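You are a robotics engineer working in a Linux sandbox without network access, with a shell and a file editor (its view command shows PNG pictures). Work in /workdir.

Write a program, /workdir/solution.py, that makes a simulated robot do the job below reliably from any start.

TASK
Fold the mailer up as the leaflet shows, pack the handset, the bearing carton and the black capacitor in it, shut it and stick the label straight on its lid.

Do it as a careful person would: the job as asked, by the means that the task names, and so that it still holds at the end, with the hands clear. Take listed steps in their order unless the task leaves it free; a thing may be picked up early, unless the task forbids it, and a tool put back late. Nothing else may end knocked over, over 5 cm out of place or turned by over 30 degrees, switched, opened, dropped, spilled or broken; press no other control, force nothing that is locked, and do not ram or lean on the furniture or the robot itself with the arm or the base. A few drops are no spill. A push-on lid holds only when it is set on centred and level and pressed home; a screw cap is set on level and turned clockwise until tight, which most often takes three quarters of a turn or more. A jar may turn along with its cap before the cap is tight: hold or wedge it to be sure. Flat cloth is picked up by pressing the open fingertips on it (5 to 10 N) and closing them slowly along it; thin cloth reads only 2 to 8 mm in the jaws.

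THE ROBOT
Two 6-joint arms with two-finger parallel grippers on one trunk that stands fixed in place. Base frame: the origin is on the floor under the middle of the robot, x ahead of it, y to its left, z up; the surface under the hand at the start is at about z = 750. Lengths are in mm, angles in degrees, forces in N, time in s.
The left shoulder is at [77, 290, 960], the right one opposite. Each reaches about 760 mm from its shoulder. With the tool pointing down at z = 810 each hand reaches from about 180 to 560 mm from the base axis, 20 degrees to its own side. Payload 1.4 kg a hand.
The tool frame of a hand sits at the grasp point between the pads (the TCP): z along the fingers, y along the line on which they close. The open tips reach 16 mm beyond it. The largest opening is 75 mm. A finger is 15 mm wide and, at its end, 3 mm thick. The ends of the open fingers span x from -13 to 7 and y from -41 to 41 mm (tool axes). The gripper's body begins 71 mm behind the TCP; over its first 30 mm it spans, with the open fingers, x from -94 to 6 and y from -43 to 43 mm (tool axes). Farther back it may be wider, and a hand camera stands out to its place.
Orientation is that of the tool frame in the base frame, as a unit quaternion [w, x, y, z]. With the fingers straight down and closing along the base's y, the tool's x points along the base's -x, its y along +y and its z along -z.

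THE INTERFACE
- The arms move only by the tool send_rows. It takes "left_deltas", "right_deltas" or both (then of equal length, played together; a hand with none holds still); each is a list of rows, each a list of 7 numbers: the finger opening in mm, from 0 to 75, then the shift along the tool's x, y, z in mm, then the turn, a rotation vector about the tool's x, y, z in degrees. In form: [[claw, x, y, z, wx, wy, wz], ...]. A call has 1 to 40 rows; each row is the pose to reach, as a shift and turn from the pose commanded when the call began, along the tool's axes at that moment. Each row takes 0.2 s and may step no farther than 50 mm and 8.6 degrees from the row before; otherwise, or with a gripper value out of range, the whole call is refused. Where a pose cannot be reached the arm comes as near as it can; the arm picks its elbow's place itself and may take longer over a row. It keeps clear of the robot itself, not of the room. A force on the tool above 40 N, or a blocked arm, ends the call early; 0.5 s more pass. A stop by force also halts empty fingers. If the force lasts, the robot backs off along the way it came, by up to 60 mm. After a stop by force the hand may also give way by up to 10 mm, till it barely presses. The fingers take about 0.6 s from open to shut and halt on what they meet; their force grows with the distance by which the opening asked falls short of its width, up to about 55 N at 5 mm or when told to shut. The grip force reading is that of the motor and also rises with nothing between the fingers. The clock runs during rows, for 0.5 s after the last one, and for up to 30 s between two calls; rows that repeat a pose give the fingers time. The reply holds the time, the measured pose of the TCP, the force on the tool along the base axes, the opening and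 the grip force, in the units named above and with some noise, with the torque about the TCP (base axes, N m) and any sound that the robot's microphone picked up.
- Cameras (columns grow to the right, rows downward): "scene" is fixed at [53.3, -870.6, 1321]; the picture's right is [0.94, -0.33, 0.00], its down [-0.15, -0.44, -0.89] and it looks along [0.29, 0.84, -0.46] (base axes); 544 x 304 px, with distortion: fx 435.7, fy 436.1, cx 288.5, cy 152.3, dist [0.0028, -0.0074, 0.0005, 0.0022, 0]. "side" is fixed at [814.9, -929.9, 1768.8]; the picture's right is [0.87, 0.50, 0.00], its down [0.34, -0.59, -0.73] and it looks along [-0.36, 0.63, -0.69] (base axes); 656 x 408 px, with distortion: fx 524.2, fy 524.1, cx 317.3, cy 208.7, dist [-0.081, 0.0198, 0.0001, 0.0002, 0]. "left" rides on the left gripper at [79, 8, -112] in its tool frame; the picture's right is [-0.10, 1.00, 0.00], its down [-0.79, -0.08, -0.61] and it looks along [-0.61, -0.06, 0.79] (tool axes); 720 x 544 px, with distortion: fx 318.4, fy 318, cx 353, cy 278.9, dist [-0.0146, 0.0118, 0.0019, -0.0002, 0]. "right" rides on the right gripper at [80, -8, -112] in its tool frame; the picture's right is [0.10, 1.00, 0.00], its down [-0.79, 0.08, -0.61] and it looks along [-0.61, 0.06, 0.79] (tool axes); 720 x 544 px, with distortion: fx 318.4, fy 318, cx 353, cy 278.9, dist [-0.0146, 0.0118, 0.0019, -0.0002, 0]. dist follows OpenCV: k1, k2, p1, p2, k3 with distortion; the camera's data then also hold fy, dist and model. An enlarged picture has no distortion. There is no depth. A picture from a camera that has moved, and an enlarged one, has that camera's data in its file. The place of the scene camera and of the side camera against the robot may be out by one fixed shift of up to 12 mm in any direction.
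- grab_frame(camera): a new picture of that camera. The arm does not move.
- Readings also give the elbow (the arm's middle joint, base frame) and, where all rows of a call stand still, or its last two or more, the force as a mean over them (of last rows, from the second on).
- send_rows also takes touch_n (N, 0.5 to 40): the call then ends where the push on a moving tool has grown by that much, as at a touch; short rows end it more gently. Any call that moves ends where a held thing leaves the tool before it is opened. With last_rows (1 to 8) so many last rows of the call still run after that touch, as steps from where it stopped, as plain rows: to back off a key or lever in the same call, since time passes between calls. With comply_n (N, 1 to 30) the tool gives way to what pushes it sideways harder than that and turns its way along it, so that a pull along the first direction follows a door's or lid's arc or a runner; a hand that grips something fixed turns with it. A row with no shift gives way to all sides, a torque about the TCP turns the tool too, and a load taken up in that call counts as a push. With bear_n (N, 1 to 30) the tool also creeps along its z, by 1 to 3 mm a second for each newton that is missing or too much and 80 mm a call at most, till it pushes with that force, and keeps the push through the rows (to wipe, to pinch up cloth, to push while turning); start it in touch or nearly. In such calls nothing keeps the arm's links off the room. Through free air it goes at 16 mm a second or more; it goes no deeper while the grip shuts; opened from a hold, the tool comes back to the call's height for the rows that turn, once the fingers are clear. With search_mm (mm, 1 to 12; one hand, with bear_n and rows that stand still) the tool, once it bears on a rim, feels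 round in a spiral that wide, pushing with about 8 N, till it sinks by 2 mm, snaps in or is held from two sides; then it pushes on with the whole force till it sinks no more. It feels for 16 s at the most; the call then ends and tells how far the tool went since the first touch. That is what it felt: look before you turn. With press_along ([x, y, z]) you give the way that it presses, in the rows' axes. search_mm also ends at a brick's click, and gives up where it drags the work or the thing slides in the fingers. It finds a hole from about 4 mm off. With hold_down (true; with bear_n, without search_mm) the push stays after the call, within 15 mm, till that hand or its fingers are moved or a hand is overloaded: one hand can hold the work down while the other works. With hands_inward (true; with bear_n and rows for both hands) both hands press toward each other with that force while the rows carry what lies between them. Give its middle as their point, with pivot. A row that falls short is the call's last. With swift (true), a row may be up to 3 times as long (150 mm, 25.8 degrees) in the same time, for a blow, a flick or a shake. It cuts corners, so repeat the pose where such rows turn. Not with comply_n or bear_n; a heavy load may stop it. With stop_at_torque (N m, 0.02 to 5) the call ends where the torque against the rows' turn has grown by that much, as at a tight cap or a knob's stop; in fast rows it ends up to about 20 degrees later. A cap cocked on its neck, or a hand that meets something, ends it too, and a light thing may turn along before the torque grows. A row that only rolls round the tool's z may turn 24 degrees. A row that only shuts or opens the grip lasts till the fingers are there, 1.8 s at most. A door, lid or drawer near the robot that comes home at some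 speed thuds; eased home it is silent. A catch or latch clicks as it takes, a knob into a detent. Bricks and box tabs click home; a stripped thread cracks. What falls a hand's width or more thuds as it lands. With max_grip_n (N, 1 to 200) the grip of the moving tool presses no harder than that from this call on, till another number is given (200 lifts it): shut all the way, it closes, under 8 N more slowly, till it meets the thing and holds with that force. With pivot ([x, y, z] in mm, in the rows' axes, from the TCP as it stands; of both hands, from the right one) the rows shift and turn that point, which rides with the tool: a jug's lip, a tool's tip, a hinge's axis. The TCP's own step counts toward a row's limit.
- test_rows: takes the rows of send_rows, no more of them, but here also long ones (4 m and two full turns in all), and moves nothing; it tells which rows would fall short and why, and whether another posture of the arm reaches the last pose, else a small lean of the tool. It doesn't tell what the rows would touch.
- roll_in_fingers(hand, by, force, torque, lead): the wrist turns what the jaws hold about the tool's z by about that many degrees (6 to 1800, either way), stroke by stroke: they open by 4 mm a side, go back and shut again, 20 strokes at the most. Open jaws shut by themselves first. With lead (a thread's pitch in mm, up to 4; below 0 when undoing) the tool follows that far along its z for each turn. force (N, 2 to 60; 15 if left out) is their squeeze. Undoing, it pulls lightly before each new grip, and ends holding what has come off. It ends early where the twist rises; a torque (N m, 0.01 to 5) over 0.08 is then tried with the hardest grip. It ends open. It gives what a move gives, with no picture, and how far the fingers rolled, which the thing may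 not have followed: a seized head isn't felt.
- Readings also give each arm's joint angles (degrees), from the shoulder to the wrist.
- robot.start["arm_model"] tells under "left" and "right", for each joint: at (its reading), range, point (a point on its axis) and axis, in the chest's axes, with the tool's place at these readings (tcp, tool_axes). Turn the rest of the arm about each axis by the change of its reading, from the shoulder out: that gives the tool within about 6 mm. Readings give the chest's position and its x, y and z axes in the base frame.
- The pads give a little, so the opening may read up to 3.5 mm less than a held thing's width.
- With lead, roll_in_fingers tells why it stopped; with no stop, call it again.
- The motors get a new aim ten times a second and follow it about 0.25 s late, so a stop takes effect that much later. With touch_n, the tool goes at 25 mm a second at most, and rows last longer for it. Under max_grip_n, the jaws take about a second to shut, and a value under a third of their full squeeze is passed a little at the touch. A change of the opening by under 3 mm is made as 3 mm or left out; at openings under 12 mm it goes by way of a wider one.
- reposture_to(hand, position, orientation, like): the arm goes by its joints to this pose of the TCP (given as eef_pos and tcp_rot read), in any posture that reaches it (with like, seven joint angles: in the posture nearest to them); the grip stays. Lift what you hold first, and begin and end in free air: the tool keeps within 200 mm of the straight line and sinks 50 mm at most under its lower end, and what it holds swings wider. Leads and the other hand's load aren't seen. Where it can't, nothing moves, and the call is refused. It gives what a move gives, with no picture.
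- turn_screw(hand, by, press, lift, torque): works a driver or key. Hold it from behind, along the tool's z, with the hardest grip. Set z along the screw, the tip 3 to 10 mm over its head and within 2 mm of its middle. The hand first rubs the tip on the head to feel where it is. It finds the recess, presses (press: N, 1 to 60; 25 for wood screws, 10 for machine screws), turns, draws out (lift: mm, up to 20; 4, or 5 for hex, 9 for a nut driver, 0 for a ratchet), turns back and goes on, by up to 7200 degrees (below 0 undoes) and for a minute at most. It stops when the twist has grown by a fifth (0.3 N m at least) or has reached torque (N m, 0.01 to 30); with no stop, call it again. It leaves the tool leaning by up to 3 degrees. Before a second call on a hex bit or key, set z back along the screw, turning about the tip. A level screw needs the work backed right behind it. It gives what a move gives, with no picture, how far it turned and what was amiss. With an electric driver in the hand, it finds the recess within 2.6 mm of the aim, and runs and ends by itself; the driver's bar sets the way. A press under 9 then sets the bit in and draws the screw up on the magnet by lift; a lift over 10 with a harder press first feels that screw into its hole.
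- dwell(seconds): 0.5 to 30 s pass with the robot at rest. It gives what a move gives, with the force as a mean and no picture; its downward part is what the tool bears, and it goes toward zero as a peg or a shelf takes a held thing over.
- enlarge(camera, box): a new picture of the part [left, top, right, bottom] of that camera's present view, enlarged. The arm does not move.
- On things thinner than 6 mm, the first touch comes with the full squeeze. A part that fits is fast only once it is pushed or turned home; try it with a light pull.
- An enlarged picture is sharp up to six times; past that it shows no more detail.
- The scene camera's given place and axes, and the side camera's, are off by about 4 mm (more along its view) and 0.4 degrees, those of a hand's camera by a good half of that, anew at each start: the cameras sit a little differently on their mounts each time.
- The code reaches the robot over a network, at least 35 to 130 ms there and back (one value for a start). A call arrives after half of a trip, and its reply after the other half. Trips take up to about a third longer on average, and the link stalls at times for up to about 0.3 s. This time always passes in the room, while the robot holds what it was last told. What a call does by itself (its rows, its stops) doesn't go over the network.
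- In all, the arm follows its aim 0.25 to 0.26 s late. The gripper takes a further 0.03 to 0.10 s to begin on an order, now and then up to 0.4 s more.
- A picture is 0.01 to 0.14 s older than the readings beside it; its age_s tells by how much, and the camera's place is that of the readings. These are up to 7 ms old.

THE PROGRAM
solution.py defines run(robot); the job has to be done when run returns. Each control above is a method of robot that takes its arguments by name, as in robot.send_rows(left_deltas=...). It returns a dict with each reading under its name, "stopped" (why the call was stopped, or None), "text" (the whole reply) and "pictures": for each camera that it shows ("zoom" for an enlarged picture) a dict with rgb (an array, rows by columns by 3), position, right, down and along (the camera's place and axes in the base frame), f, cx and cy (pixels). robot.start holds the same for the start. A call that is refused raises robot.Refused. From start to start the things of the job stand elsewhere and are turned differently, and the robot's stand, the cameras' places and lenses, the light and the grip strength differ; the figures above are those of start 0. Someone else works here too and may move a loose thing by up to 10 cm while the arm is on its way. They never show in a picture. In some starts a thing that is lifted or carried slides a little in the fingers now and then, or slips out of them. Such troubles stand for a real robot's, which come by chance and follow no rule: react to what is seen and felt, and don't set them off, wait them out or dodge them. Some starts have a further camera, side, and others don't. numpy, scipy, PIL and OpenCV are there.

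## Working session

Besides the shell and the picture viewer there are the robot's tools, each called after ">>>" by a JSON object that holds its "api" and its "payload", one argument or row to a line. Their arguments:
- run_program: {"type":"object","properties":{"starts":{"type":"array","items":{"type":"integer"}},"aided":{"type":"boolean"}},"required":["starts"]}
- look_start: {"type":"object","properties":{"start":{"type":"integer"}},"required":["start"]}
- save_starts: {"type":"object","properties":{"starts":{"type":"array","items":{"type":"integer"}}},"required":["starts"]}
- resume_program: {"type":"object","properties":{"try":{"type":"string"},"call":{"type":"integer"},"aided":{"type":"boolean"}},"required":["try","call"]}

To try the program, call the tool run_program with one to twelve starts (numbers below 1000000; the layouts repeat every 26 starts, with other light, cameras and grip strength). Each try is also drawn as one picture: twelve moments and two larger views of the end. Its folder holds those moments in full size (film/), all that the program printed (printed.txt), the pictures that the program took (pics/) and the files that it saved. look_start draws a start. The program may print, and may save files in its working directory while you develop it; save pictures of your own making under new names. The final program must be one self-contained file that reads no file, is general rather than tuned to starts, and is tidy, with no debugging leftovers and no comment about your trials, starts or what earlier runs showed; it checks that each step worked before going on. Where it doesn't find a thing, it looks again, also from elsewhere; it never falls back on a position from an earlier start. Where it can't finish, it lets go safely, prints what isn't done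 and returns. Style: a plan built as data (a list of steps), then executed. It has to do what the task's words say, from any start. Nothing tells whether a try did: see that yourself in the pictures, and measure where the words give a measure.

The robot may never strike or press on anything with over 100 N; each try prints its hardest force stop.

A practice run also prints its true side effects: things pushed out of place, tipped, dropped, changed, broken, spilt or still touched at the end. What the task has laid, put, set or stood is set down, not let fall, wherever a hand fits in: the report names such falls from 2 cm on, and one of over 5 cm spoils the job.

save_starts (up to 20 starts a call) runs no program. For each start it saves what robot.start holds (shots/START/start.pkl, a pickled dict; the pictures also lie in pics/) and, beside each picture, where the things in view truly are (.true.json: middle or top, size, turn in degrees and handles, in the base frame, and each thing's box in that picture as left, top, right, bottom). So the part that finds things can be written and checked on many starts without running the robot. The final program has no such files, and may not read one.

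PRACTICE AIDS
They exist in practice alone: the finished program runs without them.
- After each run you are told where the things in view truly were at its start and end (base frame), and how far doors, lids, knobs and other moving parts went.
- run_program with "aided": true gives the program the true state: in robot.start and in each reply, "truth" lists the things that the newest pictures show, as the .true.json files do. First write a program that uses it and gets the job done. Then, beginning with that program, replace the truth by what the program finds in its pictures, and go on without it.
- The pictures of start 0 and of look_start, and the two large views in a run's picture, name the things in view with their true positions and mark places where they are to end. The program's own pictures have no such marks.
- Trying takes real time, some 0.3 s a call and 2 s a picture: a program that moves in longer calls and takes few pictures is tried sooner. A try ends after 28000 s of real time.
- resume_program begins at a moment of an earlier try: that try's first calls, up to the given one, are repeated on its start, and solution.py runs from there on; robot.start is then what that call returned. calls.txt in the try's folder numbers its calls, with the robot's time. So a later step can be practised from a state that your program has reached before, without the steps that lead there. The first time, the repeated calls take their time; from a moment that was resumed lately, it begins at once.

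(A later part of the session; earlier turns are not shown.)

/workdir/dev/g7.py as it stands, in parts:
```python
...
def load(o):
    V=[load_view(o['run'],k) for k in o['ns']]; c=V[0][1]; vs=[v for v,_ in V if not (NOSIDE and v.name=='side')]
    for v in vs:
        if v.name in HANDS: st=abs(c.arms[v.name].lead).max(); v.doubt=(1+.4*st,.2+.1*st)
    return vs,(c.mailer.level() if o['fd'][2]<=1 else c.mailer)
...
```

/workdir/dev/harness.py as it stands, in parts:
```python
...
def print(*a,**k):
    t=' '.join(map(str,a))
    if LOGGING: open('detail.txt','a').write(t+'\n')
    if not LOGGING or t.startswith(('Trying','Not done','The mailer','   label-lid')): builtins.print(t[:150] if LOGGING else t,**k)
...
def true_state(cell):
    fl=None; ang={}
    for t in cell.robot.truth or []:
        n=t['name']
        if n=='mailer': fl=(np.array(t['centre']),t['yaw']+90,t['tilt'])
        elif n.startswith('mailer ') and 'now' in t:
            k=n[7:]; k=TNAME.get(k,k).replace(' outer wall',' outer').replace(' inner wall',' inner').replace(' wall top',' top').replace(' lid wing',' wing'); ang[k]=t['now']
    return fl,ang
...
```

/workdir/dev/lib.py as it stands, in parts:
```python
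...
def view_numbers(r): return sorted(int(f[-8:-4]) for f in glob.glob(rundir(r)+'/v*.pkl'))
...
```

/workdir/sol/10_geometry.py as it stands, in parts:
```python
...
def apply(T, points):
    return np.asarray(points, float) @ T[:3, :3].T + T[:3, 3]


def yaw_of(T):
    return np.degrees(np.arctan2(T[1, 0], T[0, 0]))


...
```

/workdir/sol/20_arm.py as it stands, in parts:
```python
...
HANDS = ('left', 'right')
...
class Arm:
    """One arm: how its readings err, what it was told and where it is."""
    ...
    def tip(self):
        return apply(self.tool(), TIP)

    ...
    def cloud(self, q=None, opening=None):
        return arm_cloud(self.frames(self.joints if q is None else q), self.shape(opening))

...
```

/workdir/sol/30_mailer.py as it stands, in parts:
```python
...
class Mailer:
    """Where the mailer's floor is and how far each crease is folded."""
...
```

```bash
cd /workdir && cat sol/70_skills.py; cat dev/lib.py; cat mk.py; cat dev/harness.py
```

```text
# ---------------------------------------------------------------------------- what a hand can do

FINGER_ENDS = corners((-7.6, 5), (-3, 3), (16,))
PINCH_FORCE = 25
PIN_FORCE = 16
SET_SHARE = 0.59      # so much of a fold stays in the card
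SWEEP_LEANS = (15, 30, 45, 57)
CREASE_STIFFNESS = {'front': 5.6, 'back': 5.6, 'lid': 6.0, 'tuck': 2.8, 'wing': 3.0, 'ear': 0.7}    # N mm per degree


def possible(plan, *args):
    """Whether a way to do something can be planned."""
    with suppress(Trouble):
        return bool(plan(*args))


def first_way(plan, options):
    """The plan for the first of these options that has one."""
    for option in options[:-1]:
        with suppress(Trouble):
            return plan(option)
    return plan(options[-1])


def nearer_first(point):
    return sorted(HANDS, key=lambda hand: -SIGN[hand] * (point[1] + 20))


def leaning(cell, leans, step=30):
    """All ways to hold the tool at these leans, square to the mailer."""
    return [aim(cell.mailer.yaw() + heading, lean, spin) for lean in leans for heading in (range(0, 360, step) if lean else (0,))
            for spin in range(0, 360, step)]


def swivel_costs(rotations, most=35):
    rotations = np.array(rotations)
    apart = np.degrees(np.arccos(((np.einsum('aij,bij->ab', rotations, rotations) - 1) / 2).clip(-1, 1)))
    return np.where(apart <= most, 0.2 * apart, np.inf)


def standing(point, rotation, normal=UP):
    """The pose in which the shut fingertips just touch a surface at a point."""
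    T = at(point, rotation)
    return pose(-normal * ((apply(T, FINGER_ENDS) - point) @ normal).min()) @ T


def backed(T, distance):
    return T @ pose((0, 0, -distance))


def raised(T, height):
    return pose(height * UP) @ T


def swept_by(cell, hand, poses, opening=0):
    """Points on a hand in all of these poses."""
    arm = cell.arms[hand]
    return thinned(np.vstack([arm.cloud(arm.readings_for(T), opening) for T in poses]))


def watch(cell, hand, height=30):
    """Stand back to the hand's own side, its camera on the mailer."""
    target = cell.mailer.point('floor', 10, 30 * SIGN[hand], height)
    cell.travel(hand, cell.vantage(hand, target, 310, heading=cell.mailer.yaw() - 60 * SIGN[hand], lean=36 + height / 5))


def come_down(cell, hand, T, force, height=25, most=5):
    """Set the shut fingertips down at a pose and press with a force."""
    cell.approach(hand, raised(T, height), 0)
    cell.glide(hand, [raised(T, 4)])
    cell.settle(hand, 2, 1)
    cell.glide(hand, [T, T], [ZERO, -force * UP], 40, wait=0.2)
    if cell.miss(hand)[2] > most + 0.3 * force:
        raise Trouble(f'the {hand} hand finds nothing to press on')


def lift_off(cell, hand, height=25):
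    T = cell.arms[hand].target()
    cell.glide(hand, [T, raised(T, height)], ZERO, 70)


def pin_pose(cell, hand, points, states=(), leans=(0, 15, 30, 42), toward=UP, without=(), beside=NOTHING):
    """How to press on one of these points, clear of the states to come; the wrist would lie toward a direction."""
    later = thinned(np.vstack([beside] + [cell.obstacles(hand, state, without) for state in (cell.mailer, *states)]))
    options = list(product(points, leaning(cell, leans, 15)))
    place = lambda option, k: raised(standing(*option), 25 * k)
    penalties = np.array([20 * (1 - unit(R @ WRIST) @ unit(toward)) for _, R in options])
    penalties += np.repeat(range(len(points)), len(options) // len(points))
    return cell.choose(hand, options, place, [later, cell.obstacles(hand, without=without)], penalties=penalties,
                       forces=None if 'other hand' in without else ZERO)[0]


def pinch_poses(cell, hand, panel, spot, states, headings, bends=None, flips=(1, -1), opening=0, without=(), through=()):
    """How to hold a panel by its faces at a spot in each state; the jaws may turn it to any of the bends.

    With an opening, two poses come first: before and around the panel as it is now.
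    through names further panels that lie between the fingers.
    """
    options = list(product(headings, flips, bends or [cell.mailer.angles[panel]]))
    grips = [pose((*spot, 0), rz(heading) @ [[0, 0, 1], [flip, 0, 0], [0, flip, 0]]) for heading, flip, _ in options]
    first = 2 * (opening > 0)
    states = [states[0]] * first + list(states)
    scenes = [cell.obstacles(hand, state, without + (panel, *through) * (k >= first)) for k, state in enumerate(states)]
    place = lambda i, k: backed(states[k].folded({panel: options[i][2]}).poses[panel] @ grips[i], 45 * (k < first - 1))
    change = [[0.2 * abs(a[2] - b[2]) if a[:2] == b[:2] and abs(a[2] - b[2]) < 21 else np.inf for a in options] for b in options]
    return cell.choose(hand, range(len(options)), place, scenes, [opening] * first + [5] * (len(states) - first),
                       np.array(change), np.array([abs(bend - cell.mailer.angles[panel]) / 20 for _, _, bend in options]))


def squeeze(cell, hand, force=PINCH_FORCE):
    cell.grip(hand, 0, force, 1.2)
    if not cell.pinches(hand):
        raise Trouble(f'the {hand} fingers miss the card')


def pinch(cell, hand, grip, opening=30):
    cell.approach(hand, backed(grip, 45), opening)
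    cell.glide(hand, [grip])
    cell.settle(hand, 2, 1)
    squeeze(cell, hand)


def holding(cell, hand, panel, measured=False):
    """Gives, for a state of the mailer, the pose of the hand that holds this panel."""
    arm = cell.arms[hand]
    grip = inv(cell.mailer.poses[panel]) @ (arm.tool() if measured else arm.target())
    return lambda state: state.poses[panel] @ grip


def let_go(cell, hand, opening=30, distance=45):
    cell.grip(hand, opening)
    cell.glide(hand, [backed(cell.arms[hand].target(), distance)], ZERO, 90)


def push_through(cell, hand, poses, forces, speed=60, most=10):
    """Follow poses against the expected forces; what the fingertips fall short of one adds to the push."""
    extra = 0.0
    for k, (T, force) in enumerate(zip(poses, forces)):
        way, last = unit(force), k == len(poses) - 1
        for _ in range(2 + last):
            cell.glide(hand, [T], force + extra * way, speed)
            extra = np.clip(extra + 0.9 * cell.push_force(hand, way), -np.linalg.norm(force), most)
            if abs(cell.miss(hand) @ way) < (2 if last else 6):
                break
        if np.linalg.norm(cell.miss(hand)) > HELD_UP:
            raise Trouble(f'the {hand} hand is held up by something')


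def insist(cell, hand, T, force, speed, **options):
    """Go on to a pose though what is between the fingers gives way."""
    for _ in range(5):
        with suppress(Slip):
            return cell.glide(hand, [T], force, speed, **options)
    raise Trouble(f'the {hand} hand does not get on')


def sprung_back(angle):
    """Where a crease comes to rest after it was held at an angle."""
    return max(0.0, min(SET_SHARE * angle, angle - 24))


def overfold(angle):
    return angle / SET_SHARE


@lru_cache(maxsize=None)
def finger_cloud():
    """Points along the edges of the shut fingers."""
    edges = [(x, s * thick, 16 - height) for height, width, thick in FINGER for x in (5, 5 - width) for s in (1, -1)]
    return np.vstack([spaced(a, b, 4) for a, b in zip(edges, edges[4:])])


def behind(mailer, panel, spot, rotation):
    """The shut fingers, their tips under a spot, just touching a panel's outer face; the tips' gap; the lever of the touch."""
    frame, (_, point, axis, outline) = mailer.poses[panel], PANELS[panel]
    T = at(mailer.point(panel, *spot), rotation)
    fingers = apply(inv(frame) @ T, finger_cloud())
    fingers = fingers[inside(outline, fingers)]
    depth = fingers[:, 2].max()
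    touch = fingers[fingers[:, 2] > depth - 1].mean(0) * (1, 1, 0)
    return pose(-(depth + CARD / 2) * frame[:3, 2]) @ T, depth, np.linalg.norm(np.cross(touch - point, axis))


def sweep_poses(cell, hand, panel, spot, states, forces, rotations=None, ending=None, beside=NOTHING):
    """How to come in behind a panel and push it through the states, at one spot or at one for each.

    Two poses of approach come first.
    """
    rotations = rotations or leaning(cell, SWEEP_LEANS)
    spots = np.broadcast_to(spot, (len(states), 2))[[0, 0, *range(len(states))]]
    states = [states[0], states[0], *states]
    scenes = [np.vstack([cell.obstacles(hand, state, (panel,) * (k > 1)), beside]) for k, state in enumerate(states)]
    touches = [[behind(state, panel, spot, R) for R in rotations] for state, spot in zip(states[2:], spots[2:])]
    touches = touches[:1] * 2 + touches
    depths, levers = np.array([[touch[1:] for touch in row] for row in touches]).transpose(2, 0, 1)

    def place(i, k):
        T = touches[k][i][0]
        height = lambda T: apply(T, FINGER_ENDS)[:, 2].min() - BOARD_Z
        if k > 1:
            return T if height(T) > 4 else None
        T = pose(-8 * states[k].poses[panel][:3, 2]) @ T
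        return backed(raised(T, max(0, 3 - height(T))), 40 * (k == 0))

    wanted = np.array([[0.85 * lever_of(panel, spot)] for spot in spots])
    penalties = np.where(depths < 32, depths / 2 + (wanted - levers).clip(0, None) ** 2 / 8, np.inf)
    if ending is not None:
        penalties[-1] += swivel_costs([ending, *rotations])[0, 1:]
    return cell.choose(hand, range(len(rotations)), place, scenes, change=swivel_costs(rotations), penalties=penalties,
                       forces=[ZERO, ZERO, *forces], steady=3)


def stages(mailer, crease, end, step=20):
    """The states on the way to a crease's angle."""
    return [mailer.folded({crease: angle}) for angle in spaced(mailer.angles[crease], end, step)]


def crease_moment(crease, angle, rest):
    """The moment in N mm that holds a crease at an angle, if it would rest at another."""
    return CREASE_STIFFNESS[crease.split()[-1]] * (angle - max(rest, sprung_back(angle)))


def lever_of(panel, spot):
    _, point, axis, _ = PANELS[panel]
    return np.linalg.norm(np.cross((*spot, 0) - point, axis))


def push_forces(states, panel, spot):
    """The forces with which a fingertip pushes a panel; it lifts as little as its friction allows."""
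    forces = []
    for state in states:
        normal = state.poses[panel][:3, 2]
        way = unit(normal * (1, 1, 0.4 if normal[2] > 0 else 1))
        moment = crease_moment(panel, state.angles[panel], states[0].angles[panel])
        forces.append(way / (way @ normal) * moment / lever_of(panel, spot))
    return np.array(forces)


def sweep(cell, hand, panel, track, end, rest, **manner):
    """Push a panel over to an angle, hold it there and let it spring back to about its rest.

    On the way the fingertips slide along a track of spots on the panel; they return at its last one.
    """
    states = stages(cell.mailer, panel, end)
    angles = [state.angles[panel] for state in states]
    spots = np.array([np.interp(angles, np.linspace(0, end, len(track)), along) for along in zip(*track)]).T
    forces = push_forces(states, panel, spots[-1])
    poses = sweep_poses(cell, hand, panel, spots, states, forces, **manner)
    cell.travel(hand, poses[0], 0)
    cell.glide(hand, poses[1:3])
    push_through(cell, hand, poses[3:], forces[1:], most=2.5 + np.linalg.norm(forces[-1]))
    cell.mailer = states[-1]
    snap(cell, 'pushed', ()); tipinfo(cell, hand)
    cell.wait(4)
    before = states[0].folded({panel: states[0].angles[panel] - 12})
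    back = [pose(state.point(panel, *spots[-1]) - state.point(panel, *there)) @ T
            for T, state, there in zip(poses[1:], [before, *states], [spots[0], *spots]) if state.angles[panel] > rest - 38][::-1]
    cell.glide(hand, back[1:] + [backed(back[-1], 40)], ZERO, 90)
    cell.mailer = cell.mailer.folded({panel: rest})


def fold_over(cell, hand, panel, track, wanted, least, doubts, height=30, **manner):
    """Fold a panel over, harder each time, till it is seen to stay beyond the least angle; the other hand holds the mailer.

    doubts names other creases that may move.
    """
    for more in (0, 6, 12, None):
        if cell.mailer.angles[panel] > least:
            return
        if 'back' in lineage(panel) and cell.mailer.angles['back'] < UPRIGHT - 8:
            raise Trouble('the back wall has sunk')
        if more is not None:
            sweep(cell, hand, panel, track, overfold(wanted) + more, wanted, **manner)
            watch(cell, hand, height)
            cell.look(HANDS, doubts | {panel: 14}, HELD_DOWN)
            report(cell, 'swept')
    raise Trouble(f'the {panel} does not stay folded')
import glob,pickle,json,sys,time
for f in sorted(glob.glob('/workdir/sol/*.py')): exec(compile(open(f).read(),f,'exec'))
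np.set_printoptions(precision=2,suppress=True,linewidth=200)
def things(s):
    T={}
    for f in glob.glob(f'/workdir/shots/{s}/pics/*.true.json'):
        for t in json.load(open(f))['things']: T[t['name']]=t
    return T
def start(s): return pickle.load(open(f'/workdir/shots/{s}/start.pkl','rb'))
def rpose(r,h):
    w,x,y,z=r[h+'_tcp_rot']; return pose(r[h+'_eef_pos'],Rotation.from_quat([x,y,z,w]).as_matrix())
def overlay(v,m,path=None):
    im=(v.rgb[:,:,::-1]*(0.6+0.4*v.clear[...,None])).clip(0,255).astype(np.uint8).copy()
    pts,px,n,pan,bk=expected_edges(v,m)
    for u,b in zip(px,bk): cv2.circle(im,(int(round(u[0]*4)),int(round(u[1]*4))),4,(255,0,0) if b else (0,0,255),-1,8,2)
    if path: cv2.imwrite(path,im)
    return im
exec(open('/workdir/dev/harness.py').read().split('def run(robot)')[0].replace('Cell.view=spy_view',''))
np.set_printoptions(precision=1,suppress=True,linewidth=200)
def rundir(r): return sorted(glob.glob('/workdir/runs/%s*'%r),key=len)[0]
def load_cell(r,k):
    c=Cell.__new__(Cell); restore(c,pickle.load(open(rundir(r)+'/ck%02d.pkl'%k,'rb'))['state']); return c
def load_view(r,n):
    d=pickle.load(open(rundir(r)+'/v%04d.pkl'%n,'rb')); v=View(d['pic'],d['camera'],(1,.2) if d['name'] in HANDS else (1,.08))
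    v.clear=np.unpackbits(d['clear'])[:v.clear.size].reshape(v.clear.shape); c=Cell.__new__(Cell); restore(c,d['state']); v.name=d['name']; v.raw=d['pic']['rgb']
    class R: truth=d['truth']
    c.robot=R; return v,c
def view_numbers(r): return sorted(int(f[-8:-4]) for f in glob.glob(rundir(r)+'/v*.pkl'))
def sheet(ims,cols,W,path='/workdir/dev/m.png'):
    ims=[cv2.resize(i,(W,int(i.shape[0]*W/i.shape[1])),interpolation=cv2.INTER_AREA) for i in ims]; rows=[]
    for i in range(0,len(ims),cols):
        r=ims[i:i+cols]; H=max(a.shape[0] for a in r)
        rows.append(np.hstack([np.pad(a,((0,H-a.shape[0]),(0,0),(0,0))) for a in r]+[np.zeros((H,W,3),np.uint8)]*(cols-len(r))))
    cv2.imwrite(path,np.vstack(rows))
def label_im(im,t):
    im=np.ascontiguousarray(im); cv2.putText(im,t,(4,24),0,.8,(0,0,255),2); return im
"""mk.py [final] [stop=K] [from=RUNDIR:K] [extra.py ...] -> solution.py"""
import sys,glob,pickle,re
a=sys.argv[1:]; out='\n\n'.join(open(f).read() for f in sorted(glob.glob('/workdir/sol/*.py')))
if 'final' in a:
    out=''.join(l for l in out.splitlines(True) if not re.match(r"\s+(snap\(|tipinfo\(|report\(|print\('   )",l))
else:
    o=dict(x.split('=') for x in a if '=' in x); R=None
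    if 'from' in o:
        r,k=o['from'].split(':'); R=(r,int(k)); f='/workdir/runs/%s/ck%02d.pkl'%R
        print('resume try',r,'call',pickle.load(open(f,'rb'))['n'])
    out+=open('/workdir/dev/harness.py').read()+'\nRESUME=%r\nSTOP=%s\nTRIES=%s\n'%(R,o.get('stop'),o.get('tries',2))
    for x in a:
        if x.endswith('.py'): out+=open(x).read()
compile(out,'s','exec'); open('/workdir/solution.py','w').write(out)


# ======== dev harness
final_run=run
import pickle, time, traceback, glob, os
np.set_printoptions(precision=1, suppress=True, linewidth=220)
import builtins
def print(*a,**k):
    t=' '.join(map(str,a))
    if LOGGING: open('detail.txt','a').write(t+'\n')
    if not LOGGING or t.startswith(('Trying','Not done','The mailer','   label-lid')): builtins.print(t[:150] if LOGGING else t,**k)
LOGGING=False
class Spy:
    def __init__(s, robot, n=0):
        s._r=robot; s.start=robot.start; s.Refused=robot.Refused; s.n=n; s.truth=robot.start.get('truth'); s.clock=0; s.pic=None; s.log=[]
    def __getattr__(s, name):
        f=getattr(s._r,name)
        def call(**k):
            r=f(**k); s.n+=1
            if r.get('truth') is not None: s.truth=r['truth']
            s.clock=r.get('clock',s.clock)
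            for t in r.get('truth') or []:
                if t['name'] in ('mailer','label',*ITEMS):
                    p=np.array(t['centre']); o=s.__dict__.setdefault('last',{}).get(t['name'],p); s.last[t['name']]=p
                    if np.linalg.norm(p-o)>12: print('   MOVED',s.n,t['name'],o,'->',p,'yaw',t['yaw'],'tilt',t['tilt'])
            if r.get('pictures'): s.pic=list(r['pictures'].values())[0]
            for key in r:
                if 'sound' in key or 'heard' in key: print('   SOUND',s.n,key,r[key])
            if name=='test_rows' and 'every row' not in r['text']: print('   VERDICT',s.n,r['text'][:200].replace('\n',' '))
            if name=='send_rows':
                t=r['text'].split('clock')[0].strip()
                if t or r['stopped']: print('   TEXT',s.n,r['stopped'],t[:400])
                for l in r['text'].split('\n'):
                    if 'out of reach' in l or 'leant' in l: print('   REACH',s.n,l[:220])
                s.log.append((s.n,{a:b for a,b in r.items() if a not in('pictures',)}))
            return r
        return call
def state_of(cell):
    d=dict(cell.__dict__); d.pop('robot'); d['arms']={h:dict(a.__dict__) for h,a in cell.arms.items()}
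    d['mailer']=None if cell.mailer is None else (cell.mailer.floor,cell.mailer.angles); return d
def restore(cell,d):
    d=dict(d); arms={}; d.setdefault('clicks',0); d.setdefault('working','left'); d.setdefault('end',400. if d['label'] is None else d['label'][1,3]+760); d.setdefault('labelled',False); d.setdefault('label_grip',None)
    for h,a in d['arms'].items(): arms[h]=Arm(h); arms[h].__dict__.update(a)
    d['arms']=arms; d['mailer']=d['mailer'] and Mailer(*d['mailer']); cell.__dict__.update(d)
TNAME={'front wall':'front','back wall':'back','lid':'lid','tuck flap':'tuck'}
def true_state(cell):
    fl=None; ang={}
    for t in cell.robot.truth or []:
        n=t['name']
        if n=='mailer': fl=(np.array(t['centre']),t['yaw']+90,t['tilt'])
        elif n.startswith('mailer ') and 'now' in t:
            k=n[7:]; k=TNAME.get(k,k).replace(' outer wall',' outer').replace(' inner wall',' inner').replace(' wall top',' top').replace(' lid wing',' wing'); ang[k]=t['now']
    return fl,ang
def short(n): return ''.join(w[0] for w in n.split()).upper() if ' ' in n else n
def report(cell,tag=''):
    m=cell.mailer; fl,ang=true_state(cell); s='   [%d t%.0f %s]'%(cell.robot.n,cell.robot.clock,tag)
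    if m is not None:
        s+=' M %s yaw %.1f'%(m.floor[:3,3],m.yaw())
        if fl is not None:
            W=getattr(cell,'to_world',np.eye(4)); s+=' (true %s %.0f tilt %s)'%(apply(W,fl[0]),wrap(fl[1]+yaw_of(W)),fl[2])
        s+=' '+' '.join('%s %.0f/%s'%(short(n),m.angles.get(n,-999),'%.0f'%ang[n] if n in ang else '?') for n in list(CREASES)+[k for k in ang if k not in CREASES] if (abs(m.angles.get(n,9))>2.5 or abs(ang.get(n,0))>2.5) and not (m.angles['left inner']>45 and m.angles['right inner']>45 and not cell.items.get('handset',np.eye(4))[2,3]<762.5 and n.split()[-1] in ('ear','outer','top','inner')))
    print(s)
def tipinfo(cell,h,tag=''):
    a=cell.arms[h]; print('   [%d %s] %s tip(m) %s miss %s F %s w %.1f'%(cell.robot.n,tag,h[0],apply(inv(cell.mailer.floor),a.tip()),cell.miss(h),a.force,a.width))
_view=Cell.view
def spy_view(cell,camera,*a):
    v=_view(cell,camera,*a)
    if isinstance(cell.robot,Spy):
        st=state_of(cell); st.pop('fixed')
        pickle.dump(dict(pic=cell.robot.pic,camera=v.camera,clear=np.packbits(v.clear),name=camera,state=st,truth=cell.robot.truth),open('v%04d.pkl'%cell.robot.n,'wb'))
    return v
Cell.view=spy_view
def snap(cell,tag='',cams=('scene','side')):
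    if not cams: cell.robot.grab_frame(camera='scene')
    for c in cams:
        if c in HANDS or c in cell.fixed: cell.view(c)
    report(cell,tag)
def run(robot):
    global PLAN, recover, ATTEMPTS, LOGGING
    LOGGING=True
    k0=0; flat=[(i,st) for i,S in enumerate(PLAN) for st in S.steps]; ATTEMPTS=TRIES
    if RESUME:
        run_,k0=RESUME; ck=pickle.load(open(glob.glob('/workdir/runs/%s/ck%02d.pkl'%(run_,k0))[0],'rb'))
        cell=Cell.__new__(Cell); restore(cell,ck['state']); cell.robot=Spy(robot,ck['n'])
    else: cell=Cell(Spy(robot))
    class Stop(BaseException): pass
    skip=[k0]
    def wrapped(k,action):
        def go(cell,*args):
            if k<skip[0]: return
            skip[0]=0
            if not os.path.exists('ck%02d.pkl'%k): pickle.dump(dict(state=state_of(cell),n=cell.robot.n),open('ck%02d.pkl'%k,'wb'))
            if k==STOP: raise Stop
            t=time.time(); c=time.process_time(); n=cell.robot.n; print('== %d %s %s (call %d)'%(k,action.__name__,' '.join(getattr(a,'__name__',a) for a in args),cell.robot.n))
            try: action(cell,*args)
            except Exception as e:
                print('FAILED',repr(e),[f.name+':'+str(f.lineno) for f in traceback.extract_tb(e.__traceback__)][1:])
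                for h in HANDS: cell.mailer and tipinfo(cell,h)
                try: snap(cell,'fail',('scene','side','left','right'))
                except Exception as e2: print(repr(e2))
                raise
            finally: pickle.dump(cell.robot.log,open('log.pkl','wb'))
            if action is calibrate_arms:
                fl,_=true_state(cell)
                if fl is not None: cell.to_world=cell.mailer.floor@inv(lying(fl[0][0],fl[0][1],fl[1]))
            if cell.robot.n>n and action is not park: report(cell,'real %.0f cpu %.0f'%(time.time()-t,time.process_time()-c))
        return go
    PLAN=[S._replace(steps=[(wrapped(k,st[0]),*st[1:]) for k,(j,st) in enumerate(flat) if j==i]) for i,S in enumerate(PLAN) if i>=flat[k0][0]]
    _recover=recover
    def recover(cell,creases):
        try: _recover(cell,creases)
        except Exception as e:
            print('RECOVERY FAILED',repr(e),[f.name+':'+str(f.lineno) for f in traceback.extract_tb(e.__traceback__)][1:]); raise
        finally: report(cell,'recovered')
    globals()['Cell']=lambda r:cell
    try: final_run(cell.robot)
    except Stop: pass
    snap(cell,'end',('side',))
    T={t['name']:t for t in cell.robot.truth or []}
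    if 'label' in T and 'mailer lid' in T and hasattr(cell,'to_world'):
        t=T['label']; y=T['mailer']['yaw']+90 if 'mailer' in T else cell.mailer.yaw()-yaw_of(cell.to_world)
        print('   label-lid',rz(-y)@(np.subtract(t['centre'],T['mailer lid']['centre'])),'yaw %.0f'%wrap(t['yaw']+90-y,90),'tilt',t['tilt'])
```

```bash
cd /workdir && cp sol_bak_083/solution.final solution.py && cat dev/s2.py dev/s3.py dev/noside.py && cat sol/30_mailer.py && ls dev | tr '\n' ' ' && nproc && free -g
```

```text
def tw(cell,hand,tag):
    cell.robot.grab_frame(camera=OTHER[hand]); T={t['name']:t for t in cell.robot.truth}
    g=lambda n:T.get('mailer %s %s'%(hand,n),{}).get('now'); a=cell.arms[hand]
    builtins.print(tag,g('outer wall'),g('wall top'),g('inner wall'),'clk',cell.clicks,'Fz %.0f w %.1f'%(a.force[2],a.width),apply(inv(cell.mailer.floor),a.tip()))
def seat_tabs(cell, hand, T):
    pickle.dump(dict(state=state_of(cell),n=cell.robot.n,hand=hand,T=T),open('seat.pkl','wb')); builtins.print('seat at',cell.robot.n)
    trial(cell,hand,T)
    raise Stop_
def leant(cell,hand,T,lean):
    return about(apply(T,TIP),turn(cell.mailer.floor[:3,0]*SIDES[hand]*lean))@T
def trial(cell,hand,T):
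    pass
class Stop_(BaseException): pass
SEAT=None
_run=run
def run(robot):
    try:
        if SEAT:
            ck=pickle.load(open('/workdir/runs/%s/seat.pkl'%SEAT,'rb'))
            cell=Cell.__new__(Cell); restore(cell,ck['state']); cell.robot=Spy(robot,ck['n']); trial(cell,ck['hand'],ck['T'])
        else: _run(robot)
    except Stop_: pass
def trial(cell,hand,T):
    tw(cell,hand,'before')
    cell.arms[hand].opening = 0
    insist(cell, hand, raised(T,6), ZERO, 20, wait=1.8, max_grip_n=7)
    tw(cell,hand,'shut 7')
    for d in (0,-5,-10,-14):
        insist(cell, hand, raised(T, d), -10 * UP, 15, wait=0.2, max_grip_n=7)
        tw(cell,hand,' down %d'%d)


_spy_init=Spy.__init__
def _no_side(s,robot,n=0):
    _spy_init(s,robot,n)
    s.start=dict(robot.start); s.start['pictures']={k:v for k,v in robot.start['pictures'].items() if k!='side'}
Spy.__init__=_no_side
# ---------------------------------------------------------------------------- the mailer's build

BOARD_Z = 762.0
CARD = 1.6
SIDES = {'left': 1, 'right': -1}


def mirrored(points):
    return [(x, -y) for x, y in points[::-1]]


def build_panels():
    """The flat blank, x toward the lid: name -> (parent, point on the crease, fold axis, outline)."""
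    notch = [(-118 + 10.5 * np.sin(a), -10.5 * np.cos(a)) for a in np.linspace(0, np.pi, 7)]
    corner = [(263 + 22 * np.sin(a), 51 + 22 * np.cos(a)) for a in np.linspace(0, np.pi / 2, 5)]
    ear = [(58, 83.3), (58.2, 131), (62.1, 135), (101, 135), (114.8, 110.6), (116.4, 83.3)]
    wing = [(121, 77.5), (121.7, 86.4), (125.6, 96), (131.3, 104.1), (139, 111.8), (152.5, 121.8),
            (166.7, 130.8), (204.8, 130.8), (223.3, 77.5)]
    panels = {
        'floor': (None, (0, 0), (0, 0), [(-56, -86), (-56, 86), (56, 86), (56, -86)]),
        'front': ('floor', (-56, 0), (0, 1), [(-56, 83.3), (-56, -83.3), (-118, -83.3)] + notch + [(-118, 83.3)]),
        'back': ('floor', (56, 0), (0, -1), [(56, -83.3), (56, 83.3), (118, 83.3), (118, -83.3)]),
        'lid': ('back', (118, 0), (0, -1), [(118, -77.5), (118, 77.5), (228.3, 77.5), (228.3, -77.5)]),
        'tuck': ('lid', (228.3, 0), (0, -1), [(228.3, -73), (228.3, 73)] + corner + mirrored(corner)),
    }
    for side, s in SIDES.items():
        for name, parent, crease, outline in (
                ('front ear', 'front', 83.3, [(-x, y) for x, y in ear[::-1]]),
                ('back ear', 'back', 83.3, ear),
                ('outer', 'floor', 86, [(-57, 86), (-57, 147.6), (57, 147.6), (57, 86)]),
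                ('top', side + ' outer', 147.8, [(-53.7, 147.8), (-53.7, 152.6), (53.7, 152.6), (53.7, 147.8)]),
                ('inner', side + ' top', 152.6, [(-53.7, 152.6), (-51, 212.6), (51, 212.6), (53.7, 152.6)]),
                ('wing', 'lid', 77.5, wing)):
            panels[f'{side} {name}'] = (parent, (0, s * crease), (s, 0), outline if s > 0 else mirrored(outline))
    return {name: (parent, np.array([*point, 0.0]), np.array([*axis, 0.0]), np.array(outline, float))
            for name, (parent, point, axis, outline) in panels.items()}


PANELS = build_panels()
OUTLINES = {name: np.c_[panel[3], np.zeros(len(panel[3]))] for name, panel in PANELS.items()}
CREASES = [name for name in PANELS if name != 'floor']


def lineage(name):
    """The creases between the floor and a panel."""
    return [] if name == 'floor' else lineage(PANELS[name][0]) + [name]


@lru_cache(maxsize=None)
def panel_edges(name):
    """Points along a panel's outline and the outward direction at each."""
    outline = PANELS[name][3]
    points, outward = [], []
    for a, b in zip(outline, np.roll(outline, -1, 0)):
        count = int(np.linalg.norm(b - a) / 5)
        if count:
            normal = unit((a[1] - b[1], b[0] - a[0]))
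            if inside(outline, ((a + b) / 2 + 0.3 * normal)[None])[0]:
                normal = -normal
            points += [(*(a + (b - a) * (k + 0.5) / count), 0) for k in range(count)]
            outward += [(*normal, 0)] * count
    return np.array(points), np.array(outward)


@lru_cache(maxsize=None)
def panel_cloud(name):
    outline = PANELS[name][3]
    low, high = outline.min(0), outline.max(0)
    grid = corners(np.arange(low[0] + 6, high[0], 11), np.arange(low[1] + 6, high[1], 11), (0,)).reshape(-1, 3)
    return np.vstack([OUTLINES[name], panel_edges(name)[0], grid[inside(outline, grid)]])


class Mailer:
    """Where the mailer's floor is and how far each crease is folded."""

    def __init__(self, floor, angles=None):
        self.floor = floor
        self.angles = {name: 0.0 for name in CREASES} | (angles or {})
        self.poses = {'floor': floor}
        for name in CREASES:
            parent, point, axis, _ = PANELS[name]
            self.poses[name] = self.poses[parent] @ about(point, turn(axis * self.angles[name]))

    def folded(self, angles):
        return Mailer(self.floor, self.angles | angles)

    def moved(self, motion):
        return Mailer(motion @ self.floor, self.angles)

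    def level(self):
        return Mailer(lying(*self.floor[:2, 3], self.yaw()), self.angles)

    def point(self, panel, x, y, z=0.0):
        """A point given in the coordinates of the flat blank; z is on the inner face."""
        return apply(self.poses[panel], (x, y, z))

    def hinge(self, name):
        _, point, axis, _ = PANELS[name]
        return apply(self.poses[name], point), self.poses[name][:3, :3] @ axis

    def yaw(self):
        return yaw_of(self.floor)

    def cloud(self, without=()):
        clouds = [apply(T, panel_cloud(name)) for name, T in self.poses.items() if name not in without]
        return np.vstack([NOTHING] + clouds)

    def hits(self, eye, points):
        """How far along each sight line, as a share of the way to its point, each panel is met."""
        shares = np.full((len(PANELS), len(points)), np.inf)
        for k, (name, T) in enumerate(self.poses.items()):
            start, ends = apply(inv(T), eye), apply(inv(T), points)
            share = start[2] / (start[2] - ends[:, 2] + 1e-9)
            met = inside(PANELS[name][3], start + share[:, None] * (ends - start)) & (share > 0)
            shares[k, met] = share[met]
        return shares


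def lying(x, y, yaw):
    return pose((x, y, BOARD_Z + CARD / 2), rz(yaw))
A.txt B.txt arm0.py close_0.pkl close_1.pkl close_2.pkl col.py d0.txt d1.txt dry.py dry2.py dry5.txt dryA.txt dryB.txt dry_a.txt dry_rest.txt dryall.sh e1.py e11.py e12.py e13.py e14.py e15.py e16.py e17.py e18.py e19.py e2.py e20.py e21.py e22.py e23.py e24.py e25.py e26.py e27.py e28.py e29.py e30.py e31.py e32.py e33.py e34.py e35.py ed.py f1.py f10.py f11.py f12.py f13.py f14.py f2.py f3.py f4.py f5.py f6.py f7.py f8.py f9.py ff.py g1.py g2.py g3.py g4.py g5.py g6.py g7.py g8.py geo.py h1.py h2.py h3.py h4.py h5.py h6.py hard0.pkl hard1.pkl harness.py i1.py i2.py i3.py i4.py i5.py items.pkl kin1.py kin2.py kin3.py lg.py lg.sh lib.py looks.pkl m.png m1.png m2.png mont.py n.png noside.py o0.txt o1.txt pnp.py pr.py pr10.py pr2.py pr3.py pr4.py pr5.py pr6.py pr9.py probe.pkl probe.py probe2.py probe3.py probe4.py probe5.py q.pkl r1.py r10.py r2.py r3.py r4.py r5.py r6.pkl r6.py r7.py r8.py r9.py rect.py s1.py s2.py s3.py shots.py sph.pkl sph0.pkl sph1.pkl sph9.pkl st stiff.py summ.py t1.py t2.py t3.py t4.py t5.py t6.py t7.py t8.py tips.py tr.py tt.py v.py va1.py va2.py vb1.py vb2.py z.py zz.py 2
               total        used        free      shared  buff/cache   available
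Mem:               3           0           3           0           0           3
Swap:              0           0           0
```

```bash
cd /workdir && grep -l looks.pkl dev/*.py; for f in $(grep -l looks.pkl dev/*.py); do echo "## $f"; cat $f; done; ls runs | tail -60 | tr '\n' ' '; du -sh runs; df -h /workdir | tail -1
```

```text
dev/g6.py
dev/g7.py
## dev/g6.py
# collect looks of earlier runs -> dev/looks.pkl
exec(open('/workdir/dev/lib.py').read())
out=[]
class X: pass
for d in sorted(glob.glob('/workdir/runs/07[4-9]_start*')+glob.glob('/workdir/runs/080_start*')):
    r=d.split('/')[-1]; N=view_numbers(r); f=d+'/detail.txt'
    if not os.path.exists(f): f=d+'/printed.txt'
    step=None
    for l in open(f):
        m=re.match(r'== \d+ (\w+) ?(.*?) ?\(call',l)
        if m: step=m[1]; args=m[2].split(); continue
        m=re.match(r'\s+\[(\d+) t\d+ (swept|real|recovered|tilt)',l)
        if not m: continue
        n=int(m[1]); ns=[k for k in N if n-4<k<=n]; tag=m[2]
        if not ns or ns[-1]!=n: continue
        while len(ns)>1 and ns[1]!=ns[0]+1: ns.pop(0)
        fd=FLAT_ON_BOARD; ad=None
        if tag=='swept':
            fd=(5,5,.6,.6,.6,2.5)
            if step=='raise_front_wall': ad={'back':3,'left front ear':10,'right front ear':10,'front':14}
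            if step=='fold_ear': ad={'back':10 if args[1]=='back' else 3,'front':2,'%s %s ear'%tuple(args):14}
            if step=='fold_flap': ad=LID_PARTS|{' '.join(args[1:]):14}
        elif tag=='tilt': fd=(3,3,4,4,4,2); ad={'front':3,args[0]+' outer':2}
        elif tag=='real':
            ad={'raise_back_wall':{'back':10,'lid':6,'left wing':12},'raise_front_wall':{'front':3,'back':3,'left front ear':5,'right front ear':5},'hold_box':{'front':3},
                'shift_box':{'front':3,'back':3,'lid':3},'release_box':{'front':3,'back':3,'lid':3},'release_lid':LID_PARTS,'hold_lid':LID_PARTS,'look_at_box':LID_PARTS|{'front':2},'carry_blank':{'front':5,'back':3,'lid':3}}.get(step)
            if step=='square_back_wall': ad={'back':10,'lid':5,args[0]+' wing':8}
            if step=='roll_side': ad={args[0]+' outer':3,args[0]+' inner':8,'back':2,'lid':3}
            fd={'hold_box':(4,4,.3,.2,.2,2.5),'hold_lid':(3,3,1,1,1,2),'look_at_box':(12,12,.3,.2,.2,6),'carry_blank':(8,8,8,3,3,3)}.get(step,fd)
        if ad is None: continue
        ang={}; fl=None; names=[]
        for k in ns:
            p=pickle.load(open(d+'/v%04d.pkl'%k,'rb')); c=X(); c.robot=X(); c.robot.truth=p['truth']; a,b=true_state(c); ang.update(b); fl=a or fl; names.append(p['name'])
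        while names and names[0] not in HANDS: names.pop(0); ns.pop(0)
        if fl is None or not ns or 'to_world' not in p['state']: continue
        W=p['state']['to_world']; out.append(dict(run=r,ns=ns,step=step+' '+tag,fd=fd,ad=ad,pos=apply(W,fl[0]),yaw=fl[1]+yaw_of(W),ang=ang))
pickle.dump(out,open('/workdir/dev/looks.pkl','wb')); print(len(out)); import collections; print(collections.Counter(o['step'] for o in out))
## dev/g7.py
# g7.py [variant.py] : regression of track_mailer
exec(open('/workdir/dev/lib.py').read())
import multiprocessing as mp
cv2.setNumThreads(1)
L=pickle.load(open(os.environ.get('LOOKS','/workdir/dev/looks.pkl'),'rb')); NOSIDE=os.environ.get('NOSIDE')
for a in sys.argv[1:]:
    if a.endswith('.py'): exec(open(a).read())
def load(o):
    V=[load_view(o['run'],k) for k in o['ns']]; c=V[0][1]; vs=[v for v,_ in V if not (NOSIDE and v.name=='side')]
    for v in vs:
        if v.name in HANDS: st=abs(c.arms[v.name].lead).max(); v.doubt=(1+.4*st,.2+.1*st)
    return vs,(c.mailer.level() if o['fd'][2]<=1 else c.mailer)
def job(o):
    vs,m=load(o); t=time.process_time(); mm,sh=track_mailer(vs,m,o['fd'],o['ad'])
    return mm.floor[:2,3]-o['pos'][:2],wrap(mm.yaw()-o['yaw']),{n:(mm.angles[n]-o['ang'][n],m.angles[n]-o['ang'][n]) for n in o['ad'] if n in o['ang']},sh,time.process_time()-t
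if __name__=='__main__':
    R=mp.Pool(2).map(job,L,4); P=np.array([np.linalg.norm(r[0]) for r in R]); A=np.array([abs(e[0]) for r in R for e in r[2].values()]); S=np.array([r[3] for r in R])
    for o,r in zip(L,R):
        if np.linalg.norm(r[0])>4 or any(abs(e[0])>7 for e in r[2].values()) or r[3]<.4: print(o['run'],o['ns'][-1],o['step'],r[0],'%.1f'%r[1],' '.join('%s %.0f(%.0f)'%(short(n),*e) for n,e in r[2].items() if abs(e[0])>4),'share %.2f'%r[3])
    print('n',len(R),'pos median %.1f p90 %.1f >4: %d'%(np.median(P),np.percentile(P,90),(P>4).sum()),'angle median %.1f p90 %.1f >7: %d of %d'%(np.median(A),np.percentile(A,90),(A>7).sum(),len(A)),'share p5 %.2f'%np.percentile(S,5),'cpu %.1f'%np.mean([r[4] for r in R]))
078_start2 079_start2 080_start10 080_start12 080_start15 080_start18 080_start2 080_start20 080_start21 080_start24 080_start4 080_start6 080_start8 080_start9 081_start0 081_start1 081_start10 081_start11 081_start12 081_start13 081_start19 081_start21 081_start22 081_start5 081_start7 081_start9 082_start10 082_start11 082_start12 082_start19 082_start21 082_start22 082_start28 082_start29 082_start32 082_start33 082_start49 082_start50 086_start104 086_start108 086_start112 086_start113 086_start116 086_start118 086_start119 086_start120 086_start121 086_start122 086_start124 086_start129 087_start300 087_start303 087_start306 087_start309 087_start313 087_start317 087_start320 087_start323 088_start300 089_start300 20G	runs
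/dev/vda        252G   28G   54G  34% /
```

```bash
cd /workdir && for s in 306 309 323; do echo "#### $s"; grep -v "^   \[" runs/087_start$s/detail.txt | cut -c1-220 | head -60; done
```

```text
#### 306
== 0 find_mailer  (call 0)
== 1 calibrate_arms  (call 0)
== 2 survey  (call 51)
== 3 clear_space  (call 67)
   MOVED 90 handset [461. 212. 771.] -> [460. 212. 801.] yaw 5.0 tilt 0
   MOVED 92 handset [460. 212. 801.] -> [538. 235. 804.] yaw 0.0 tilt 1
   MOVED 96 handset [536. 235. 794.] -> [537. 235. 771.] yaw 0.0 tilt 0
== 4 slide_to_edge  (call 104)
   MOVED 124 mailer [ 396. -135.  763.] -> [ 370. -158.  763.] yaw -87.0 tilt 0
   MOVED 158 mailer [ 367. -159.  763.] -> [ 347. -143.  763.] yaw -99.0 tilt 0
== 5 clear_space  (call 172)
== 6 tip_blank  (call 172)
FAILED Trouble('the mailer is not where it should be') ['tip_blank:1847', 'come_down:1469', 'approach:1184', 'look:1238']
Trying to lift the lid off the board: the mailer is not where it should be
== 4 slide_to_edge  (call 201)
== 5 clear_space  (call 201)
== 6 tip_blank  (call 201)
FAILED Trouble('the mailer is not where it should be') ['tip_blank:1847', 'come_down:1469', 'approach:1184', 'look:1238']
Trying to lift the lid off the board: the mailer is not where it should be
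== 4 slide_to_edge  (call 230)
== 5 clear_space  (call 230)
== 6 tip_blank  (call 230)
FAILED Trouble('the mailer is not where it should be') ['tip_blank:1847', 'come_down:1469', 'approach:1184', 'look:1238']
Trying to lift the lid off the board: the mailer is not where it should be
== 4 slide_to_edge  (call 259)
== 5 clear_space  (call 259)
== 6 tip_blank  (call 259)
FAILED Trouble('the mailer is not where it should be') ['tip_blank:1847', 'come_down:1469', 'approach:1184', 'look:1238']
Trying to lift the lid off the board: the mailer is not where it should be
== 4 slide_to_edge  (call 288)
== 5 clear_space  (call 288)
== 6 tip_blank  (call 288)
FAILED Trouble('the mailer is not where it should be') ['tip_blank:1847', 'come_down:1469', 'approach:1184', 'look:1238']
Trying to lift the lid off the board: the mailer is not where it should be
Not done: lift the lid off the board; fold the back wall up; fold the front wall up; fold the left ears in and roll the left wall over them; let the box go; fold the right ears in and roll the right wall over them; draw 
   label-lid [ -30.4 -299.3   74. ] yaw 11 tilt 0
#### 309
== 0 find_mailer  (call 0)
== 1 calibrate_arms  (call 0)
== 2 survey  (call 51)
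== 3 clear_space  (call 67)
== 4 slide_to_edge  (call 67)
FAILED Trouble('the mailer is not where it should be') ['slide_to_edge:1820', 'come_down:1469', 'approach:1184', 'look:1238']
Trying to lift the lid off the board: the mailer is not where it should be
== 4 slide_to_edge  (call 91)
FAILED Trouble('the mailer is not where it should be') ['slide_to_edge:1820', 'come_down:1469', 'approach:1184', 'look:1238']
Trying to lift the lid off the board: the mailer is not where it should be
== 4 slide_to_edge  (call 115)
FAILED Trouble('the mailer is not where it should be') ['slide_to_edge:1820', 'come_down:1469', 'approach:1184', 'look:1238']
Trying to lift the lid off the board: the mailer is not where it should be
== 4 slide_to_edge  (call 139)
FAILED Trouble('the mailer is not where it should be') ['slide_to_edge:1820', 'come_down:1469', 'approach:1184', 'look:1238']
Trying to lift the lid off the board: the mailer is not where it should be
== 4 slide_to_edge  (call 163)
FAILED Trouble('the mailer is not where it should be') ['slide_to_edge:1820', 'come_down:1469', 'approach:1184', 'look:1238']
Trying to lift the lid off the board: the mailer is not where it should be
Not done: lift the lid off the board; fold the back wall up; fold the front wall up; fold the left ears in and roll the left wall over them; let the box go; fold the right ears in and roll the right wall over them; draw 
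#### 323
== 0 find_mailer  (call 0)
== 1 calibrate_arms  (call 0)
== 2 survey  (call 51)
== 3 clear_space  (call 67)
   MOVED 90 handset [428. 311. 771.] -> [429. 312. 800.] yaw -55.0 tilt 0
   MOVED 92 handset [429. 312. 800.] -> [456. 356. 803.] yaw 0.0 tilt 0
   MOVED 96 handset [456. 356. 794.] -> [456. 356. 771.] yaw 0.0 tilt 0
== 4 slide_to_edge  (call 104)
   MOVED 122 mailer [337.  60. 763.] -> [306.  60. 763.] yaw -99.0 tilt 0
== 5 clear_space  (call 136)
== 6 tip_blank  (call 136)
FAILED Trouble('the mailer is not where it should be') ['tip_blank:1847', 'come_down:1469', 'approach:1184', 'look:1238']
Trying to lift the lid off the board: the mailer is not where it should be
== 4 slide_to_edge  (call 165)
== 5 clear_space  (call 165)
== 6 tip_blank  (call 165)
   VERDICT 170 right hand would fall short: row 15 (row 15: the arm would meet the robot's body; short by 5.0 mm and 1.0 degrees; no clear posture reaches the last pose from here)
   VERDICT 171 right hand would fall short: row 15 (row 15: the arm would meet the robot's body; short by 5.0 mm and 1.0 degrees; no clear posture reaches the last pose from here)
   VERDICT 172 right hand would fall short: row 15 (row 15: the arm would meet the robot's body; short by 5.0 mm and 1.0 degrees; no clear posture reaches the last pose from here)
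FAILED OutOfReach("right hand would fall short: row 15 (row 15: the arm would meet the robot's body; short by 5.0 mm and 1.0 degrees; no clear posture reaches the last pose from here)") ['tip_blank:1847', 'come_down:1469
Trying to lift the lid off the board: right hand would fall short: row 15 (row 15: the arm would meet the robot's body; short by 5.0 mm and 1.0 degrees; no clear posture reaches the last pose from here)
== 4 slide_to_edge  (call 189)
== 5 clear_space  (call 189)
== 6 tip_blank  (call 189)
FAILED Trouble('the mailer is not where it should be') ['tip_blank:1847', 'come_down:1469', 'approach:1184', 'look:1238']
Trying to lift the lid off the board: the mailer is not where it should be
== 4 slide_to_edge  (call 218)
== 5 clear_space  (call 218)
== 6 tip_blank  (call 218)
   VERDICT 223 right hand would fall short: row 15 (row 15: the arm would meet the robot's body; short by 5.0 mm and 1.0 degrees; no clear posture reaches the last pose from here)
   VERDICT 224 right hand would fall short: row 15 (row 15: the arm would meet the robot's body; short by 5.0 mm and 1.0 degrees; no clear posture reaches the last pose from here)
   VERDICT 225 right hand would fall short: row 15 (row 15: the arm would meet the robot's body; short by 5.0 mm and 1.0 degrees; no clear posture reaches the last pose from here)
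FAILED OutOfReach("right hand would fall short: row 15 (row 15: the arm would meet the robot's body; short by 5.0 mm and 1.0 degrees; no clear posture reaches the last pose from here)") ['tip_blank:1847', 'come_down:1469
Trying to lift the lid off the board: right hand would fall short: row 15 (row 15: the arm would meet the robot's body; short by 5.0 mm and 1.0 degrees; no clear posture reaches the last pose from here)
== 4 slide_to_edge  (call 242)
== 5 clear_space  (call 242)
== 6 tip_blank  (call 242)
FAILED Trouble('the mailer is not where it should be') ['tip_blank:1847', 'come_down:1469', 'approach:1184', 'look:1238']
Trying to lift the lid off the board: the mailer is not where it should be
Not done: lift the lid off the board; fold the back wall up; fold the front wall up; fold the left ears in and roll the left wall over them; let the box go; fold the right ears in and roll the right wall over them; draw 
```

```bash
cd /workdir && cat > dev/j1.py <<'EOF'
# collect single-hand looks (approach) -> dev/appr.pkl
exec(open('/workdir/dev/lib.py').read())
out=[]
class X: pass
for d in sorted(glob.glob('/workdir/runs/08[0127]_start*')):
    r=d.split('/')[-1]; N=view_numbers(r)
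    if not N: continue
    P={}
    for k in N:
        p=pickle.load(open(d+'/v%04d.pkl'%k,'rb')); P[k]=(p['name'],p['state'],p['truth'])
    steps=[(int(m[3]),m[1]+' '+m[2]) for l in open(d+'/detail.txt') for m in [re.match(r'== \d+ (\w+) ?(.*?) ?\(call (\d+)',l)] if m]
    for k in N:
        name,st,tr=P[k]
        if name not in HANDS or k-1 in P or st['label'] is None or st['mailer'] is None: continue
        ns=[k]
        while ns[-1]+1 in P and P[ns[-1]+1][0] not in HANDS and len(ns)<=len(st['corrections']): ns.append(ns[-1]+1)
        if len(ns)!=1+len(st['corrections']) or (k+1 in P and P[k+1][0] in HANDS): continue
        a=st['arms'][name]; m=Mailer(*st['mailer'])
        if m.floor[2,2]<.9999: continue
        arm=Arm(name); arm.__dict__.update(a)
        dist=np.linalg.norm(m.cloud()-arm.tip(),axis=1).min()
        if dist>70: continue
        fl=None
        for j in ns:
            c=X(); c.robot=X(); c.robot.truth=P[j][2]; fl=true_state(c)[0] or fl
        if fl is None or 'to_world' not in st: continue
        W=st['to_world']; step=[s for n,s in steps if n<k][-1]
        out.append(dict(run=r,ns=ns,step=step,fd=(10,10,.3,.2,.2,4),ad={},pos=apply(W,fl[0]),yaw=fl[1]+yaw_of(W),ang={},dist=dist))
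pickle.dump(out,open('/workdir/dev/appr.pkl','wb')); print(len(out)); import collections; print(collections.Counter(o['step'] for o in out))
EOF
time python3 dev/j1.py; python3 - <<'EOF'
import pickle,os,collections
L=pickle.load(open('/workdir/dev/looks.pkl','rb')); print(len(L), collections.Counter(o['run'] for o in L)); print([r for r in set(o['run'] for o in L) if not os.path.exists('/workdir/runs/'+r)])
EOF
```

```text
363
Counter({'slide_to_edge ': 57, 'tip_blank ': 49, 'hold_box right': 47, 'raise_front_wall ': 35, 'hold_box left': 28, 'shut_lid ': 26, 'put_in handset': 24, 'put_in bearing carton': 23, 'put_in black capacitor': 23, 'hold_lid left left wing': 23, 'hold_lid right tuck': 22, 'roll_side left': 5, 'press_lid ': 1})
178 Counter({'077_start17': 33, '077_start2': 20, '076_start3': 18, '080_start2': 17, '080_start21': 17, '080_start10': 16, '080_start18': 13, '077_start11': 11, '077_start1': 9, '076_start22': 4, '076_start2': 2, '077_start0': 2, '077_start12': 2, '077_start5': 2, '080_start15': 2, '080_start20': 2, '080_start24': 2, '080_start4': 2, '080_start8': 2, '080_start9': 2})
[]
real	0m19.433s
user	0m3.408s
sys	0m5.209s
```

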